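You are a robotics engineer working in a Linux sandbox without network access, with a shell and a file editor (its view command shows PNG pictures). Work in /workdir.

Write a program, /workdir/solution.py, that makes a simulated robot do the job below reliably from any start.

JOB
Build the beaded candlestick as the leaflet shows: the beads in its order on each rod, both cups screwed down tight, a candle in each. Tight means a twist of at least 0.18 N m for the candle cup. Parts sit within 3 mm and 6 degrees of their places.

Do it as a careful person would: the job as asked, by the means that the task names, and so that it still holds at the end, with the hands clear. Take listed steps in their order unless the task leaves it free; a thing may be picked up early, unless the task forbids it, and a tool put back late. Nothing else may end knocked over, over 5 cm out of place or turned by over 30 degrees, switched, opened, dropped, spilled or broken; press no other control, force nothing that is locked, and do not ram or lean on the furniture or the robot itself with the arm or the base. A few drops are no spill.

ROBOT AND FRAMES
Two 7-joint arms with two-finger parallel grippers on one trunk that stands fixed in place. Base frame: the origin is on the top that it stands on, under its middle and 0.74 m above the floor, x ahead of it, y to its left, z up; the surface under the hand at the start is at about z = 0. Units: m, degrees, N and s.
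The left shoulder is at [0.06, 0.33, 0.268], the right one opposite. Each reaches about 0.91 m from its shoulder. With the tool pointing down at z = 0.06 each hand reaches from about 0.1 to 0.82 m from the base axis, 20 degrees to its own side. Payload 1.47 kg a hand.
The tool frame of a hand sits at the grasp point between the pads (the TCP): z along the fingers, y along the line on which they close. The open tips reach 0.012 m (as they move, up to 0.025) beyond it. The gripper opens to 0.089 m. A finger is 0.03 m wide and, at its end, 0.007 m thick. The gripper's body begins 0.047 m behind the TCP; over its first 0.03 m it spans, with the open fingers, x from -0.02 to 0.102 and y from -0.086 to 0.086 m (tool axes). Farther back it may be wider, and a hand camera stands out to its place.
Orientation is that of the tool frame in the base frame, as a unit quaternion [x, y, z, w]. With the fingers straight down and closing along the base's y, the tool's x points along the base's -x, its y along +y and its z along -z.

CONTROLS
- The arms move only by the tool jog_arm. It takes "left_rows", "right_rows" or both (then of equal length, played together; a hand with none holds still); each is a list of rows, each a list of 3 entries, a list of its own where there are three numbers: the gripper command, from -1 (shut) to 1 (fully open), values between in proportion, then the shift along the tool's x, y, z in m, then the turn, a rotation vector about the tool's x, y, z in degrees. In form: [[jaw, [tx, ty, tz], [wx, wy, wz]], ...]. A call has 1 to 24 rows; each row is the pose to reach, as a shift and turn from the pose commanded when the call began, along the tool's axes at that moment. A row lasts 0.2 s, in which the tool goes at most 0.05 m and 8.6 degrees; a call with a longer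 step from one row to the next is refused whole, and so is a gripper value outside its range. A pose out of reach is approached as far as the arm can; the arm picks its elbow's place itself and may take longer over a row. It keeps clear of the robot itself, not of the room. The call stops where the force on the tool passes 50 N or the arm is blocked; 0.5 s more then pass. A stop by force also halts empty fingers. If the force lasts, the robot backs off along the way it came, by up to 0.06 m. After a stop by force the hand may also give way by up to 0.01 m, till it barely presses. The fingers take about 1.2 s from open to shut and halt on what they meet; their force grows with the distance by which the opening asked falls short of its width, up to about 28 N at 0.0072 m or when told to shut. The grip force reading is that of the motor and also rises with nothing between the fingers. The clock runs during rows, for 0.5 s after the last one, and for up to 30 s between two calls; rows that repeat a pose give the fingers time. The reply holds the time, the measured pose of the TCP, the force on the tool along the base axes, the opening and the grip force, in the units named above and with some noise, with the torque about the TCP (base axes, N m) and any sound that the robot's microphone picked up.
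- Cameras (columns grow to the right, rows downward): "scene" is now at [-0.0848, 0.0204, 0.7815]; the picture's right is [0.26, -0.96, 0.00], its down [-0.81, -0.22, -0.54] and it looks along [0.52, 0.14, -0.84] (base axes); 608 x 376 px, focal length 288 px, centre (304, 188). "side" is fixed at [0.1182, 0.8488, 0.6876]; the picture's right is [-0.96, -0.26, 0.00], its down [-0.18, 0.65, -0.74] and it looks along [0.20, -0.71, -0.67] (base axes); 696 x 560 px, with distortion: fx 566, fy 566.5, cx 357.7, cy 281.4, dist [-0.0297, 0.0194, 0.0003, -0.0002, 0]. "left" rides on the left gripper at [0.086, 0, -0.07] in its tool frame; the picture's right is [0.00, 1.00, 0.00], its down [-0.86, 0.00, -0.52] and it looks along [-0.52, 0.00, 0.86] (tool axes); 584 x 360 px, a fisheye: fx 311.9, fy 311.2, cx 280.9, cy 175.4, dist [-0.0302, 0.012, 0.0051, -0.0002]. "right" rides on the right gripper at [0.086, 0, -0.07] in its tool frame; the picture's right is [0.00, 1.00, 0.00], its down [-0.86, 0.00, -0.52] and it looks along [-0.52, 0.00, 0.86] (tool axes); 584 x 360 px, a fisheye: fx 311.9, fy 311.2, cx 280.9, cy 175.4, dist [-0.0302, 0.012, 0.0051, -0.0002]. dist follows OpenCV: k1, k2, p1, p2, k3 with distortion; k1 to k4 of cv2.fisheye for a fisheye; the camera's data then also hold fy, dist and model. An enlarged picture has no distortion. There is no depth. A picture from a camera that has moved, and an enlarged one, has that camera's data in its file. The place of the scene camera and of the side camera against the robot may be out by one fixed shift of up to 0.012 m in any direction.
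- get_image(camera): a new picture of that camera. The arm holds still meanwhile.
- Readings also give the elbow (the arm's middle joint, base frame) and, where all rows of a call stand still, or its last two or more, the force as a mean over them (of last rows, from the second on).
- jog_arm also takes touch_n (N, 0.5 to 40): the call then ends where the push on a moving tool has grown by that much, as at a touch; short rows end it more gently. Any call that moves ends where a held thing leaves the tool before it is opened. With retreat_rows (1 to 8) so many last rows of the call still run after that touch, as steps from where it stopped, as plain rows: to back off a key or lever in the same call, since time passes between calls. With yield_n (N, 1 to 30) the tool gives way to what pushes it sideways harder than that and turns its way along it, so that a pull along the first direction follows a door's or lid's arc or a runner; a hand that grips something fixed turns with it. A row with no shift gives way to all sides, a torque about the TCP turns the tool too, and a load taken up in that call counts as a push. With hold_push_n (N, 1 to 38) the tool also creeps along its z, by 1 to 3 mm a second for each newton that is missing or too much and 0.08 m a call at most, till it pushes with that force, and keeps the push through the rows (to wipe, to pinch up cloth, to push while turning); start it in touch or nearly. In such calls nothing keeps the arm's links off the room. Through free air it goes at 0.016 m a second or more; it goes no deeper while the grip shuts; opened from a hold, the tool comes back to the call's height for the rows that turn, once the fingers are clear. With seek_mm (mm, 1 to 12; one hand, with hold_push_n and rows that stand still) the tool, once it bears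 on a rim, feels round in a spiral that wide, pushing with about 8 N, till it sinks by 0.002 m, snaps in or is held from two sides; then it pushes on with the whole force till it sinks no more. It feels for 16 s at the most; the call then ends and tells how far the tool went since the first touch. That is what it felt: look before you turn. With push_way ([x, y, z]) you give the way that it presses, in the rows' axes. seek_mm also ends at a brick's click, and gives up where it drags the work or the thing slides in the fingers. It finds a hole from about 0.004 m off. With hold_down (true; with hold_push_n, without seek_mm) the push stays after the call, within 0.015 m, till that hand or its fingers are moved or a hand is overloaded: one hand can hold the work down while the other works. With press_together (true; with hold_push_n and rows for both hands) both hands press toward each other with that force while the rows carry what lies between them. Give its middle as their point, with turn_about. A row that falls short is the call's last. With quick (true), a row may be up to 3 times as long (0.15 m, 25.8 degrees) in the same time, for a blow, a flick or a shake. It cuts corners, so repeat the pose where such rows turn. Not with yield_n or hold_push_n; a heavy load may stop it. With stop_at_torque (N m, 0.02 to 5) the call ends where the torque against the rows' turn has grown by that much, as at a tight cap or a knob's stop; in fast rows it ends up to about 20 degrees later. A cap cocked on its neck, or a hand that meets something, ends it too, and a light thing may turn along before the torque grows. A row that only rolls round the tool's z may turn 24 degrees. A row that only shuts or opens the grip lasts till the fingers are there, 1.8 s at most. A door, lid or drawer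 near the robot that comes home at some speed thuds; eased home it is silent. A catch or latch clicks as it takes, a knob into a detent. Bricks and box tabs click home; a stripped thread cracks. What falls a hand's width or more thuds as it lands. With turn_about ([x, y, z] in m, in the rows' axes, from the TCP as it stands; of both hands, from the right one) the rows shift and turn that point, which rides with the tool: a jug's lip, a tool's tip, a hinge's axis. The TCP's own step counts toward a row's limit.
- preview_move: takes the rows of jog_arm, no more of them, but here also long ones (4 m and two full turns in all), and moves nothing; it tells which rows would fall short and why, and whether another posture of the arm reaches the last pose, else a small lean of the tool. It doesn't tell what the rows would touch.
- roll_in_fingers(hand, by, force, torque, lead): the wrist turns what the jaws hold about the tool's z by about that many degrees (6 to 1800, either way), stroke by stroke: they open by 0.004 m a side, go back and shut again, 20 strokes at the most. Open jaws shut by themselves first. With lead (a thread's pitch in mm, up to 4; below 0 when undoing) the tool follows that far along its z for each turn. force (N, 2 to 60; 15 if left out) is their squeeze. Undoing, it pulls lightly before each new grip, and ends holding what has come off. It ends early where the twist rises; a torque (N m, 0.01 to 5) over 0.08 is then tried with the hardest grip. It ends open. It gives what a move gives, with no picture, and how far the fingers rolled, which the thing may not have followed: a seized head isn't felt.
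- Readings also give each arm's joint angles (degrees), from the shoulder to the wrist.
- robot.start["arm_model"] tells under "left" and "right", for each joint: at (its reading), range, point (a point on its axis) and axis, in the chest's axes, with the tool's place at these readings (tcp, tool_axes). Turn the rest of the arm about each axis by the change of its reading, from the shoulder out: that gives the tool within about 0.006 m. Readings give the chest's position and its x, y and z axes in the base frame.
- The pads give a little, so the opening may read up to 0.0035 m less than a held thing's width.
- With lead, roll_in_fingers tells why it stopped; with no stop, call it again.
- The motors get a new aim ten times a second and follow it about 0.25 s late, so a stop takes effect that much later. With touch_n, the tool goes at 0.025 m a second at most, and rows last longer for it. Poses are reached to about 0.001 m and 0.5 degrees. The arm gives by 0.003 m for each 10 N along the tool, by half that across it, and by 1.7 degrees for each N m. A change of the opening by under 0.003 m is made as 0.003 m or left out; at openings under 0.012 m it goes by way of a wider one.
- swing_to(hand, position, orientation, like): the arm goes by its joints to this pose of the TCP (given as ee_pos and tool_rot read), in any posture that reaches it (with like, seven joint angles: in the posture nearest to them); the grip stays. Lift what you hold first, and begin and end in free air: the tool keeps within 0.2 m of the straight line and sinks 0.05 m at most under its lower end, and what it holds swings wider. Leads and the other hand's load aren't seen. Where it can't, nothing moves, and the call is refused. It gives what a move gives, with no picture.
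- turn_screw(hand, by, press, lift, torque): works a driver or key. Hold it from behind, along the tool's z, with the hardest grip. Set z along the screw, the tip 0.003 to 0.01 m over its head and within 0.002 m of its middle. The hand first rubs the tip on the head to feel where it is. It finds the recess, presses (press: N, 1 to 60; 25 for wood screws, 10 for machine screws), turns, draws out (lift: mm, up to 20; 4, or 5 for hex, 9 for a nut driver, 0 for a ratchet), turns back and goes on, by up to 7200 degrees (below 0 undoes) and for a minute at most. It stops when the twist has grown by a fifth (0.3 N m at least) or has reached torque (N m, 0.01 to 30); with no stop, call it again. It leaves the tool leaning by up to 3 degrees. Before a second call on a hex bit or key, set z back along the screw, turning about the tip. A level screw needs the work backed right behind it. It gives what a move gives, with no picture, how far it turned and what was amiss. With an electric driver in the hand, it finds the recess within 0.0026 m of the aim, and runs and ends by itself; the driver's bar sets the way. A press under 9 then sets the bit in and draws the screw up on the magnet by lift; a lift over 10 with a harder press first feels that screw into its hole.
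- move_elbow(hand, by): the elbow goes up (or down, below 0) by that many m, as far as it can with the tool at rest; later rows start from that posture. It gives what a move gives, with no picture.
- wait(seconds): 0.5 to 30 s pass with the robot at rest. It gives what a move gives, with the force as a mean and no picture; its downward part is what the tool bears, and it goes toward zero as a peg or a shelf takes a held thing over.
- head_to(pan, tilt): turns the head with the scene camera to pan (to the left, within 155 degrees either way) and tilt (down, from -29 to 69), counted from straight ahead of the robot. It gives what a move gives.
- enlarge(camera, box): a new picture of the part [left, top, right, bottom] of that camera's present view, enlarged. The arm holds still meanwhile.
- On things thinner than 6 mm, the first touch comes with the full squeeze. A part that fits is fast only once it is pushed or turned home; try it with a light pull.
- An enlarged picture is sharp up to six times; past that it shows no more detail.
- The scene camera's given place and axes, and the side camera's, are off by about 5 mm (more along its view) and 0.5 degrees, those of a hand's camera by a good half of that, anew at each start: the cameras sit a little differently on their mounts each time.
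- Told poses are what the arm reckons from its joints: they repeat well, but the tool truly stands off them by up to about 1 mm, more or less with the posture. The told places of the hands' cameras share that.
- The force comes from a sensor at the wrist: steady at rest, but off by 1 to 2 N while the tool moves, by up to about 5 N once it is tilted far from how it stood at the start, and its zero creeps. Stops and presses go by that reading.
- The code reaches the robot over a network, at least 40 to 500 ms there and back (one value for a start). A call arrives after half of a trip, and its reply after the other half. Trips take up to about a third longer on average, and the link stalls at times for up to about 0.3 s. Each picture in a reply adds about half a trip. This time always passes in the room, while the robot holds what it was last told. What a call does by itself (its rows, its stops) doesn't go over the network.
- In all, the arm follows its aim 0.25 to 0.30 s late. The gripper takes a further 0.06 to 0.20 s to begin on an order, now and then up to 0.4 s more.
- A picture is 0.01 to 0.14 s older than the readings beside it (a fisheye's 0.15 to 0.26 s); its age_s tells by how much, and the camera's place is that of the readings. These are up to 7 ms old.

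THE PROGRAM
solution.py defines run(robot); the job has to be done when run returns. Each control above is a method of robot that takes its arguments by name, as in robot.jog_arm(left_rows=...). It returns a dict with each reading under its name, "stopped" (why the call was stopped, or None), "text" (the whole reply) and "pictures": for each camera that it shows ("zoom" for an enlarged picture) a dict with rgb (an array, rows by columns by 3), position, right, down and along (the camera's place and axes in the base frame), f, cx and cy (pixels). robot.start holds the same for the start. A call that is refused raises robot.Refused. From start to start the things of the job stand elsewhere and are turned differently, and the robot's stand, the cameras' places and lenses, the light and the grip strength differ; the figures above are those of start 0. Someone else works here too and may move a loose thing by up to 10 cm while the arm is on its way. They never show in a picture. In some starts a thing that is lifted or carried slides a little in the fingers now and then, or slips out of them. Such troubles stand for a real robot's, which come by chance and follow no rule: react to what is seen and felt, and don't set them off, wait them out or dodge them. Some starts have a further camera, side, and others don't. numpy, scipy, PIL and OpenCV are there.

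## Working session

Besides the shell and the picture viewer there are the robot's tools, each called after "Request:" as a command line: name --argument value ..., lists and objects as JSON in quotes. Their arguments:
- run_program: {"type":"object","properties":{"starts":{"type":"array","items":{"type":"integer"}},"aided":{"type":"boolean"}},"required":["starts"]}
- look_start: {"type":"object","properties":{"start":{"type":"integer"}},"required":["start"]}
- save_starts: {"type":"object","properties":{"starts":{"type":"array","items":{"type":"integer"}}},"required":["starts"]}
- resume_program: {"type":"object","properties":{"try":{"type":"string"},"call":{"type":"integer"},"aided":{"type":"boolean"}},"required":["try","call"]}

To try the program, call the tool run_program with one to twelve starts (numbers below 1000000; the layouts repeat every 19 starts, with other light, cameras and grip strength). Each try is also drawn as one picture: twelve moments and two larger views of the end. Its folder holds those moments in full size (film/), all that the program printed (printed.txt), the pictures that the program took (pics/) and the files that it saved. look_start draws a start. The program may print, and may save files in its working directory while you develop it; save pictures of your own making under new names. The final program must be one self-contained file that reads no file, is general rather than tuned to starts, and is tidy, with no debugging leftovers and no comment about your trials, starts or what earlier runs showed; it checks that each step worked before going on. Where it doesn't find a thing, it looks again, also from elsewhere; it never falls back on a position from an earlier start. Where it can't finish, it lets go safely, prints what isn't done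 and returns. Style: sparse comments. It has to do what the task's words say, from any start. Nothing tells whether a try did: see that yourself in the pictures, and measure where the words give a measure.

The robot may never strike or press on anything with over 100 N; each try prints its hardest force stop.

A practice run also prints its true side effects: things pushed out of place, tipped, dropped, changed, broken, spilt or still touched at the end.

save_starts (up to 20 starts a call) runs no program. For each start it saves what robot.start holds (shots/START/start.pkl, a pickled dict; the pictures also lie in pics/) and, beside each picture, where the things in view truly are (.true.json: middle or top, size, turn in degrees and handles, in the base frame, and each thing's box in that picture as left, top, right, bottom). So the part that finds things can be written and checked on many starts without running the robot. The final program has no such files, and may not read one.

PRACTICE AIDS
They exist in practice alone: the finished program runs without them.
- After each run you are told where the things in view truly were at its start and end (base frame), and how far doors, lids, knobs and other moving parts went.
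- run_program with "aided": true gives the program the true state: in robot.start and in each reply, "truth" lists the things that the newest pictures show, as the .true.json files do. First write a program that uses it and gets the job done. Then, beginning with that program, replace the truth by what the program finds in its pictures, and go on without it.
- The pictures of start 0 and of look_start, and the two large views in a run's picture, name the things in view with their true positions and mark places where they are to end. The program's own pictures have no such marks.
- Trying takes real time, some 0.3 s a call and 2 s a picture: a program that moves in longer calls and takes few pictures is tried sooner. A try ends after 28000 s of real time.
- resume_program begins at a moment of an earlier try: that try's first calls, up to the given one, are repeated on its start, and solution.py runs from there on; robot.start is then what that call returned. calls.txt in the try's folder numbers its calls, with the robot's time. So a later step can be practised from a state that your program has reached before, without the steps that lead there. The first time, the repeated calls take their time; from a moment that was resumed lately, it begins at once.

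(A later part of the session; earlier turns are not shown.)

```bash
cd /workdir; for d in $(ls -d runs/*|tail -2); do echo $d; cut -c1-200 $d/log.txt; done
```

```text
runs/008_start1
[2 1s] room -0.4940000000000001 0.6440000000000001 (np.float64(0.43200000000000016), np.float64(-0.03900000000000012), np.float64(0.3789999999999999)) True
[5 3s] right 0.44 [  -4.  -62.    2.  135.  -19.   92. -126.] [-1.5, -61.4, 0.6, 134.9, -20.5, 92.8, -124.8] [ 0.3 -0.3  0.1]
[6 4s] left 0.45 [ -30.   -3.  -23.  110.   17.   98. -144.] [-27.9, -3.6, -25.1, 110.1, 16.9, 98.2, -143.7] [-0.5     0.3479  0.0582]
[19 11s] left 0.29 [ -26.  -42.  -15.  142.   15.   97. -126.] [-24.1, -42.5, -16.2, 142.3, 14.3, 97.1, -124.8] [-0.6    -0.3521 -0.3418]
[24 14s] left 0.28 [  -7.  -41.    2.  145.   33.   81. -102.] [-7.2, -40.9, 2.8, 145.0, 32.8, 80.9, -102.1] [ 0.4    -0.4521 -0.4418]
[30 18s] left 0.34 [ -24.  -45.   -0.  122.   -0.  104. -144.] [-23.5, -45.1, -0.5, 121.6, -0.2, 103.7, -144.0] [ 0.2  0.7 -0.1]
[33 20s] right 0.59 [ 22. -26.  16. 137.  39.  54. -72.] [22.3, -25.8, 16.3, 137.3, 39.2, 53.6, -71.5] [-0.3     0.0521  0.3582]
[46 28s] right 0.31 [   6.  -30.    9.  136.   30.   92. -126.] [4.5, -30.6, 9.6, 135.8, 30.6, 92.6, -126.5] [-0.1655 -0.8345  0.0582]
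[51 31s] right 0.39 [-17. -69.  -0. 160.  28.  74. -66.] [-14.7, -68.5, -1.3, 160.5, 26.8, 73.4, -64.9] [ 0.0655 -0.4345 -0.0418]
[56 35s] right 0.4 [ -16.  -73.    4.  138.  -14.   97. -138.] [-12.2, -72.6, 3.2, 137.4, -15.6, 98.0, -135.6] [-0.2  0.3 -0. ]
runs/008_start16
[2 1s] room -0.45600000000000007 0.5980000000000001 (np.float64(0.3740000000000001), np.float64(-0.043000000000000094), np.float64(0.3749999999999999)) True
[5 4s] the swing went astray: None
[7 5s] right 0.79 [  -1.  -71.   11.  135.  -12.  104. -120.] [-0.1, -70.5, 11.0, 134.7, -12.4, 104.2, -119.7] [-0.2  0.1  0.1]
[8 6s] left 0.47 [  26.  -39.  -67.  116.   -9.   98. -120.] [26.5, -39.1, -67.4, 116.4, -9.2, 98.2, -119.6] [ 1.2    -0.5521 -0.1418]
[21 13s] left 0.29 [  26.  -51.  -40.  137.   -7.  108. -132.] [25.9, -50.9, -39.5, 137.0, -7.1, 108.3, -131.6] [-0.5655 -0.0655 -0.1418]
[26 16s] left 0.3 [  24.  -29.  -17.  134.   17.   92. -126.] [24.9, -29.4, -17.2, 134.1, 17.1, 92.3, -126.0] [ 0.2345  0.1345 -0.4418]
[32 21s] left 0.41 [   6.  -58.  -13.  124.  -12.  113. -126.] [5.3, -58.1, -13.6, 124.5, -12.0, 112.3, -126.8] [-0.   0.5 -0.6]
[35 23s] right 0.53 [  24.  -12.   13.  122.   34.   77. -108.] [24.1, -11.4, 13.4, 121.5, 34.2, 77.2, -107.7] [-0.1655 -0.0345 -0.2418]
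[48 30s] right 0.4 [   2.  -43.   13.  143.   34.   98. -126.] [4.6, -43.0, 10.7, 143.3, 33.1, 96.9, -124.7] [ 0.0345 -0.4345  0.2582]
[54 34s] right 0.49 [  8. -39.  30. 137.  -8.  93. 120.] [6.3, -38.9, 31.1, 137.2, -8.1, 93.4, 119.5] [-0.2     0.1479 -0.2418]
[60 38s] right 0.7 [-38. -61.   9. 126.   9. 114. 150.] [-39.9, -60.6, 9.6, 125.8, 9.2, 114.4, 148.9] [-0.4 -0.2 -0. ]
```

```bash
cd /workdir; ls; wc -l src/*.py dev/*.py; ls runs; ls runs/008_start1 runs/008_start1/pics | head -80
```

```text
dev
pics
runs
shots
solution.py
src
start0
view
    6 src/00_head.py
   76 src/10_kin.py
  273 src/20_space.py
  230 src/30_view.py
  120 src/50_rig.py
   43 dev/e.py
   28 dev/geo.py
   18 dev/mont.py
   27 dev/rec.py
   13 dev/sheet.py
    7 dev/src.py
    8 dev/t.py
   12 dev/truth.py
   57 dev/xlib.py
  918 total
002_start1
003_start0
004_start0
005_start0
006_start0
007_start0
008_start1
008_start16
runs/008_start1:
calls.pkl
calls.txt
film
film.png
log.txt
pics
printed.txt
solution.py

runs/008_start1/pics:
000_left.json
000_left.png
000_right.json
000_right.png
000_scene.json
000_scene.png
000_side.json
000_side.png
002_zoom.json
002_zoom.png
003_zoom.json
003_zoom.png
009_zoom.json
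009_zoom.png
010_zoom.json
010_zoom.png
013_zoom.json
013_zoom.png
015_zoom.json
015_zoom.png
017_zoom.json
017_zoom.png
018_zoom.json
018_zoom.png
019_zoom.json
019_zoom.png
020_zoom.json
020_zoom.png
023_zoom.json
023_zoom.png
024_zoom.json
024_zoom.png
025_zoom.json
025_zoom.png
026_zoom.json
026_zoom.png
028_zoom.json
028_zoom.png
029_zoom.json
029_zoom.png
030_zoom.json
030_zoom.png
031_zoom.json
031_zoom.png
040_zoom.json
040_zoom.png
041_zoom.json
041_zoom.png
043_zoom.json
043_zoom.png
045_zoom.json
045_zoom.png
048_zoom.json
048_zoom.png
049_zoom.json
049_zoom.png
050_zoom.json
050_zoom.png
051_zoom.json
051_zoom.png
053_zoom.json
053_zoom.png
054_zoom.json
054_zoom.png
055_zoom.json
055_zoom.png
056_zoom.json
056_zoom.png
059_zoom.json
```

```bash
cd /workdir; cat src/00_head.py src/10_kin.py src/20_space.py
```

```text
import math

import cv2
import numpy as np
from scipy.spatial.transform import Rotation

# ---------------------------------------------------------------- arm geometry

SHOULDER = {"left": np.array([0.06, 0.33, 0.268]), "right": np.array([0.06, -0.33, 0.268])}
JOINT_SIGN = {"left": np.array([-1, 1, -1, 1, -1, 1, -1]), "right": np.ones(7)}
JOINT_LOW = np.radians([-175, -116, -175, -3, -175, -95, -175])
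JOINT_HIGH = np.radians([175, 118, 175, 181, 175, 178, 175])
UPPER_ARM = np.array([0.0525, 0, 0.293])
FOREARM = np.array([-0.0775, 0, 0.3425])
WRIST = np.array([-0.076, 0, 0.247])
HALF_TURN = np.diag([-1.0, -1.0, 1.0])
UP = np.array([0.0, 0.0, 1.0])


def unit(v):
    v = np.asarray(v, float)
    return v / np.maximum(np.linalg.norm(v, axis=-1, keepdims=True), 1e-12)


def about(axis, angle):
    c, s = np.cos(angle), np.sin(angle)
    i, j = (axis + 1) % 3, (axis + 2) % 3
    R = np.zeros(np.shape(angle) + (3, 3))
    R[..., axis, axis] = 1
    R[..., i, i], R[..., j, j], R[..., j, i], R[..., i, j] = c, c, s, -s
    return R


def tool_down(yaw, tilt=0.0):
    """Fingers down, the camera looking toward yaw; a tilt above zero lowers the camera."""
    return about(2, np.radians(yaw)) @ np.diag([-1.0, 1.0, -1.0]) @ about(1, -np.radians(tilt))


def link_frames(hand, q):
    """Origins and axes of links 1 to 6 and of the tool, for postures q (n by 7, radians)."""
    q = np.atleast_2d(q) * JOINT_SIGN[hand]
    R = [about(2, q[:, 0])]
    for k in range(1, 7):
        R.append(R[-1] @ about(1 if k % 2 else 2, q[:, k]))
    shoulder = np.broadcast_to(SHOULDER[hand], (len(q), 3))
    elbow = shoulder + R[2] @ UPPER_ARM
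    wrist = elbow + R[3] @ FOREARM
    R[6] = R[6] @ HALF_TURN
    return [shoulder, shoulder, elbow, elbow, wrist, wrist, wrist + R[5] @ WRIST], R


def postures(hand, p, R, step=4.0):
    """All postures that reach a tool pose, sampled along the last joint."""
    q7 = np.tile(np.radians(np.arange(-174, 174.1, step)), 2)
    side = np.repeat([1, -1], len(q7) // 2)
    R6 = R @ HALF_TURN @ about(2, -q7)
    d = p - R6 @ WRIST - SHOULDER[hand]
    a, b = np.linalg.norm(UPPER_ARM), np.linalg.norm(FOREARM)
    bend = ((d * d).sum(1) - a * a - b * b) / (2 * a * b)
    q4 = math.atan2(UPPER_ARM[0], UPPER_ARM[2]) - math.atan2(FOREARM[0], FOREARM[2]) + np.arccos(np.clip(bend, -1, 1))
    fold = about(1, q4)
    w = unit(UPPER_ARM + fold @ FOREARM)
    along = (fold[:, :, 2] * w).sum(1)
    e = fold[:, :, 2] - along[:, None] * w
    d, y6 = unit(d), R6[:, :, 1]
    y_along = (y6 * d).sum(1)
    e1 = y6 - y_along[:, None] * d
    c = -along * y_along / np.maximum(np.linalg.norm(e, axis=1) * np.linalg.norm(e1, axis=1), 1e-9)
    valid = (np.abs(bend) < 1) & (np.abs(c) < 1)
    c, e, e1 = np.clip(c, -1, 1), unit(e), unit(e1)
    f = c[:, None] * e1 + (side * np.sqrt(1 - c * c))[:, None] * np.cross(d, e1)
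    R3 = np.stack([d, f, np.cross(d, f)], 2) @ np.stack([w, e, np.cross(w, e)], 1)
    M = (R3 @ fold).transpose(0, 2, 1) @ R6
    q5, q6 = np.arctan2(-M[:, 0, 1], M[:, 1, 1]), np.arctan2(-M[:, 2, 0], M[:, 2, 2])
    found = []
    for s in (1, -1):
        q1 = np.arctan2(s * R3[:, 1, 2], s * R3[:, 0, 2])
        q3 = np.arctan2(s * R3[:, 2, 1], -s * R3[:, 2, 0])
        q2 = s * np.arccos(np.clip(R3[:, 2, 2], -1, 1))
        found.append(np.stack([q1, q2, q3, q4, q5, q6, q7], 1)[valid])
    q = np.concatenate(found) * JOINT_SIGN[hand]
    return q[((q > JOINT_LOW) & (q < JOINT_HIGH)).all(1)]


# ---------------------------------------------------------------- free space

# link, x, y, z, radius; the left arm mirrors y
LINK_BALLS = np.array([
    (0, 0, 0, -0.07, 0.05), (0, 0, 0, 0, 0.052),
    (1, 0, 0.075, 0, 0.05), (1, 0, 0.08, 0.06, 0.05), (1, 0, 0.07, 0.12, 0.052), (1, 0, 0, 0.14, 0.05),
    (2, -0.0525, 0, -0.10, 0.048), (2, -0.035, 0.015, -0.06, 0.048), (2, 0, 0.045, 0, 0.048), (2, 0, 0, 0, 0.046),
    (3, 0, -0.05, 0, 0.046), (3, -0.04, -0.06, 0.02, 0.046), (3, -0.0775, -0.04, 0.05, 0.048),
    (3, -0.0775, 0, 0.11, 0.046), (3, -0.0775, 0, 0.17, 0.046),
    (4, 0, 0, -0.13, 0.044), (4, 0, -0.04, -0.09, 0.04), (4, 0, -0.065, -0.045, 0.04), (4, 0, -0.06, 0, 0.043),
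    (5, 0, 0, 0, 0.043), (5, -0.076, 0, -0.012, 0.046), (5, -0.076, 0, 0.045, 0.041), (5, -0.035, 0, 0.02, 0.04),
])
BALL_LINK = LINK_BALLS[:, 0].astype(int)
TRUNK_BALLS = np.array(
    [(0.06, y, z, 0.051) for y in (0.33, -0.33) for z in np.arange(0.02, 0.19, 0.027)]
    + [(0.06 + 0.054 * math.cos(a), y + 0.054 * math.sin(a), 0.002, 0.011)
       for y in (0.33, -0.33) for a in np.arange(0, 6.28, 0.2)]
    + [(-0.02, 0.33, 0.04, 0.04), (-0.02, -0.33, 0.04, 0.04)]
    + [(0, 0, 0.01, 0.048), (0, 0, 0.045, 0.05), (0.02, 0, 0.1, 0.04), (-0.03, 0, 0.1, 0.04), (-0.09, 0, 0.1, 0.04)]
    + [(-0.02 - 0.16 * (z - 0.1), 0, z, 0.035) for z in np.arange(0.14, 0.75, 0.04)]
    + [(-0.1, 0, 0.8, 0.09)])
CORNERS = np.array([(x, y, z) for x in (-1, 1) for y in (-1, 1) for z in (-1, 1)], float)
FULL_OPEN = 0.089
PAD_HALF = 0.016


def tip_reach(width):
    """How far the finger tips stand beyond the TCP at an opening."""
    return math.sqrt(0.055 ** 2 - ((width - 0.018) / 2) ** 2) - 0.0299


def hand_boxes(width, shut_to=None):
    """Middles and half sizes of boxes round the hand; the first two are the pads, swept down to shut_to."""
    inner = width if shut_to is None else shut_to
    tip, back, w = max(tip_reach(width), tip_reach(inner)), tip_reach(width), width / 2
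    finger = [
        (-PAD_HALF, PAD_HALF, inner / 2, w + 0.007, back - 0.042, tip),
        (-0.0095, 0.0095, inner / 2 + 0.007, w + 0.0145, back - 0.052, tip - 0.008),
        (-0.014, 0.014, min(inner / 2 + 0.002, 0.014), w + 0.016, -0.05, tip - 0.041),
        (-0.008, 0.008, inner / 2 + 0.012, w + 0.032, back - 0.075, tip - 0.051),
        (-0.008, 0.008, 0.045, min(w + 0.051, 0.087), back - 0.1, tip - 0.062),
    ]
    boxes = [(x0, x1, s * y0, s * y1, z0, z1) for x0, x1, y0, y1, z0, z1 in finger for s in (1, -1)] + [
        (-0.026, 0.026, -0.051, 0.051, -0.08, -0.047), (-0.036, 0.036, -0.05, 0.05, -0.18, -0.08),
        (-0.054, -0.026, -0.016, 0.016, -0.114, -0.077), (0.073, 0.107, -0.021, 0.021, -0.094, -0.058),
        (0.03, 0.08, -0.008, 0.008, -0.12, -0.078),
    ]
    boxes = np.array(boxes).reshape(-1, 3, 2)
    return boxes.mean(2), np.abs(boxes[..., 1] - boxes[..., 0]) / 2


def box_distance(points, middle, half):
    d = np.abs(points - middle) - half
    return np.sqrt((np.maximum(d, 0) ** 2).sum(-1)) + np.minimum(d.max(-1), 0)


def boxes_to_balls(p, R, boxes, balls):
    """Least gap between the hand's boxes at n poses and balls (m by 4, or n by m by 4)."""
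    gap = np.full(len(p), 1.0)
    if balls.shape[-2]:
        local = ((balls[..., :3] - p[:, None]) @ R).astype(np.float32)
        for middle, half in zip(*np.float32(boxes)):
            gap = np.minimum(gap, (box_distance(local, middle, half) - balls[..., 3]).min(1))
    return gap


def ball_gaps(a, b):
    """Least gap between two sets of balls, for each of n postures."""
    if not b.shape[-2]:
        return np.full(len(a), 1.0)
    d = np.linalg.norm(a[:, :, None, :3] - b[..., None, :, :3], axis=-1)
    return (d - a[:, :, None, 3] - b[..., None, :, 3]).min((1, 2))


def arm_balls(hand, origins, axes):
    centres = LINK_BALLS[:, 1:4] * (1, 1 if hand == "right" else -1, 1)
    at = np.stack([origins[k] + axes[k] @ c for k, c in zip(BALL_LINK, centres)], 1)
    return np.concatenate([at, np.broadcast_to(LINK_BALLS[:, 4:], at.shape[:2] + (1,))], 2)


def whole_arm_balls(hand, q, width):
    origins, axes = link_frames(hand, q)
    local = [(0, 0, z, 0.052) for z in (-0.08, -0.12, -0.16)] + [(0.09, 0, -0.076, 0.03), (0.055, 0, -0.1, 0.02)]
    for s in (1, -1):
        local += [(0, s * (width / 2 + 0.005), z, 0.022) for z in (0.008, -0.02)] + [(0, s * 0.058, -0.06, 0.032)]
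    local = np.array(local)
    hand_balls = np.column_stack([origins[6][0] + local[:, :3] @ axes[6][0].T, local[:, 3]])
    return np.vstack([arm_balls(hand, origins, axes)[0], hand_balls])


class Slab:
    """A flat box on the table: a parts board or the candlestick's base plate."""

    def __init__(self, middle, yaw, half, top):
        self.middle, self.yaw, self.half, self.top = np.array(middle, float), yaw, np.array(half, float), top

    def local(self, points):
        return (points[..., :2] - self.middle) @ about(2, self.yaw)[:2, :2]

    def world(self, xy, z):
        xy = self.middle + np.asarray(xy) @ about(2, self.yaw)[:2, :2].T
        return np.concatenate([xy, np.full(xy.shape[:-1] + (1,), z)], -1)

    def outside(self, points):
        return box_distance(self.local(points), 0, self.half)

    def gap(self, points):
        a, b = self.outside(points), points[..., 2] - self.top
        return np.hypot(np.maximum(a, 0), np.maximum(b, 0)) + np.minimum(np.maximum(a, b), 0)

    def rim(self, spacing):
        """Points along the top's edges, and the edges' directions."""
        corners = self.world(self.half * [(1, 1), (-1, 1), (-1, -1), (1, -1)], self.top)
        points, ways = [], []
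        for a, b in zip(corners, np.roll(corners, -1, 0)):
            t = np.linspace(0, 1, int(np.linalg.norm(b - a) / spacing) + 1, endpoint=False)[:, None]
            points.append(a + t * (b - a))
            ways.append(unit(b - a) + 0 * t)
        return np.vstack(points), np.vstack(ways)


class Room:
    """The walls, the shelf over the back of the table and the leaflet's stand."""

    SHELF_DEPTH, SHELF_Z = 0.265, 0.645
    LEAFLET_LEAN, LEAFLET_TOP = math.radians(29.6), 0.268

    def __init__(self, side_wall, back_wall, leaflet):
        self.side_wall, self.back_wall, self.leaflet = side_wall, back_wall, leaflet

    def leaflet_gap(self, points):
        x, y, z = np.moveaxis(points, -1, 0)
        front, right, left = self.leaflet
        face = (front - x) * math.cos(self.LEAFLET_LEAN) + z * math.sin(self.LEAFLET_LEAN)
        return np.maximum(np.maximum(face, z - self.LEAFLET_TOP), np.maximum(right - y, y - left))

    def gap(self, points):
        x, y, z = np.moveaxis(points, -1, 0)
        shelf = np.maximum(self.back_wall - self.SHELF_DEPTH - x, self.SHELF_Z - z)
        brackets = np.maximum(self.back_wall - 0.04 - x, 0.45 - z)
        far_end = np.maximum(self.side_wall + 1.25 - y, z - 0.12)
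        return np.minimum.reduce([y - self.side_wall, self.back_wall - x, shelf, brackets, far_end,
                                  self.leaflet_gap(points)])


class Space:
    """What one arm has to keep clear of."""

    def __init__(self, hand, room, slabs, things, other_arm):
        self.hand, self.room, self.slabs, self.things = hand, room, slabs, things
        self.robot = np.vstack([TRUNK_BALLS, other_arm])
        own = np.hypot(*(self.robot[:, :2] - SHOULDER[hand][:2]).T) < 0.09
        self.foreign = self.robot[~(own & (self.robot[:, 2] < 0.2))]
        self.tall = things[things[:, 2] + things[:, 3] > 0.05]

    def hand_gap(self, p, R, boxes):
        """Gap between the hand at n poses and everything but its own arm."""
        corners = (boxes[0][:, None] + CORNERS * boxes[1][:, None]).reshape(-1, 3)
        corners = p[:, None] + corners @ R.transpose(0, 2, 1)
        gap = np.minimum(corners[..., 2], self.room.gap(corners) - 0.005)
        for slab in self.slabs:
            gap = np.minimum(gap, slab.gap(corners))
        gap = gap.min(1)
        low, high = corners.min(1), corners.max(1)
        balls = np.vstack([self.things, self.robot + (0, 0, 0, 0.006)])
        for start in range(0, len(p), 24):
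            part = slice(start, start + 24)
            near = ((balls[:, :3] + balls[:, 3:] + 0.03 > low[part].min(0))
                    & (balls[:, :3] - balls[:, 3:] - 0.03 < high[part].max(0))).all(1)
            gap[part] = np.minimum(gap[part], boxes_to_balls(p[part], R[part], boxes, balls[near]))
        return np.minimum(gap, 0.03)

    def arm_gap(self, q, boxes):
        """Gap between the links at n postures and everything, the arm's own hand included."""
        origins, axes = link_frames(self.hand, q)
        balls = arm_balls(self.hand, origins, axes)
        moving, far = balls[:, BALL_LINK >= 1], balls[:, BALL_LINK >= 3]
        gap = (np.minimum(self.room.gap(moving[..., :3]), moving[..., 2] - 0.04) - moving[..., 3]).min(1) - 0.01
        return np.minimum.reduce([
            gap, ball_gaps(moving, self.foreign) - 0.01, ball_gaps(far, self.robot), ball_gaps(far, self.tall[::3]) - 0.01,
            ball_gaps(balls[:, BALL_LINK >= 4], balls[:, BALL_LINK <= 1]),
            boxes_to_balls(origins[6], axes[6], boxes, balls[:, BALL_LINK <= 3])])

    def path_gap(self, q, boxes):
        origins, axes = link_frames(self.hand, q)
        return np.minimum(self.arm_gap(q, boxes) + 0.008, self.hand_gap(origins[6], axes[6], boxes))


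def jacobian(hand, q):
    origins, axes = link_frames(hand, q)
    spin = np.stack([axes[k][:, :, 1 if k % 2 else 2] for k in range(7)], 1) * JOINT_SIGN[hand][:, None]
    lever = origins[6][:, None] - np.stack(origins, 1)
    return np.concatenate([np.cross(spin, lever), 0.3 * spin], 2).transpose(0, 2, 1), origins[6], axes[6]


def follow_line(hand, q, p, R):
    """The postures that a straight move of the tool to p, R passes through, or None."""
    _, (p0,), (R0,) = jacobian(hand, q)
    turn = Rotation.from_matrix(R @ R0.T).as_rotvec()
    steps = int(max(np.linalg.norm(p - p0) / 0.015, np.linalg.norm(turn) / 0.1)) + 1
    path = [q]
    for t in np.arange(1, steps + 1) / steps:
        aim = Rotation.from_rotvec(turn * t).as_matrix() @ R0
        for _ in range(2):
            (J,), (at,), (axes,) = jacobian(hand, q)
            error = np.r_[p0 + t * (p - p0) - at, 0.3 * Rotation.from_matrix(aim @ axes.T).as_rotvec()]
            q = q + J.T @ np.linalg.solve(J @ J.T + 1e-5 * np.eye(6), error)
        if np.abs(error).max() > 0.004 or (q < JOINT_LOW + 0.03).any() or (q > JOINT_HIGH - 0.02).any():
            return None
        path.append(q)


def ranked_postures(space, p, R, boxes, near):
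    """Clear postures for a tool pose with their costs, the best first."""
    q = postures(space.hand, p, R, 6.0)
    slack = np.minimum(q - JOINT_LOW, JOINT_HIGH - q) + (0, 0, 0, 0.1, 0, 0, 0)
    keep = (slack.min(1) > 0.14) & (link_frames(space.hand, q)[0][2][:, 2] > 0.3)
    q, slack = q[keep], slack[keep]
    if not len(q):
        return q, np.zeros(0)
    agility = np.linalg.svd(jacobian(space.hand, q)[0], compute_uv=False)[:, -1]
    cost = (np.abs(q - near) @ (0.15, 0.15, 0.15, 0.1, 0.12, 0.1, 0.05) + 0.15 * np.abs(q[:, [2, 4]]).sum(1)
            + 2 * np.maximum(0.4 - slack, 0).sum(1) + 20 * np.maximum(0.07 - agility, 0))
    order = np.argsort(cost)[:60]
    order = order[agility[order] > 0.025]
    q, cost = q[order], cost[order]
    if not len(q):
        return q, cost
    gap = space.arm_gap(q, boxes)
    cost = cost + 30 * np.maximum(0.03 - gap, 0)
    order = [i for i in np.argsort(cost) if gap[i] > 0.004]
    return q[order], cost[order]


def joint_route(space, start, goal, boxes, rng):
    """Postures from start to goal that are joined by clear straight lines of the joints, or None."""
    ends = space.path_gap(np.array([start, goal]), boxes)

    def clear(a, b):
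        q = np.linspace(a, b, int(np.abs(b - a).max() / 0.06) + 2)
        need = np.minimum.reduce([np.full(len(q), 0.022)] + [
            gap - 0.002 + 0.03 * np.abs(q - end).max(1) for gap, end in zip(ends, (start, goal))])
        return all((space.path_gap(q[i::4], boxes) >= need[i::4]).all() for i in range(min(4, len(q))))

    if clear(start, goal):
        return [start, goal]
    trees = [[(start, None)], [(goal, None)]]
    for attempt in range(500):
        grow, other = trees[attempt % 2], trees[1 - attempt % 2]
        spread = min(0.25 + attempt / 120, 1.3)
        aim = np.clip(start + rng.random() * (goal - start) + rng.normal(0, spread, 7), JOINT_LOW + 0.1, JOINT_HIGH - 0.1)
        parent = min(grow, key=lambda node: np.linalg.norm(node[0] - aim))
        aim = parent[0] + (aim - parent[0]) * min(1, 1.0 / np.abs(aim - parent[0]).max())
        if not clear(parent[0], aim):
            continue
        grow.append((aim, parent))
        link = min(other, key=lambda node: np.linalg.norm(node[0] - aim))
        if clear(aim, link[0]):
            route = []
            for node in (grow[-1], link) if attempt % 2 == 0 else (link, grow[-1]):
                route.reverse()
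                while node:
                    route.append(node[0])
                    node = node[1]
            short = [0]
            while short[-1] < len(route) - 1:
                i = short[-1]
                short.append(next(j for j in range(len(route) - 1, i, -1) if j == i + 1 or clear(route[i], route[j])))
            return [route[i] for i in short]
    return None
```

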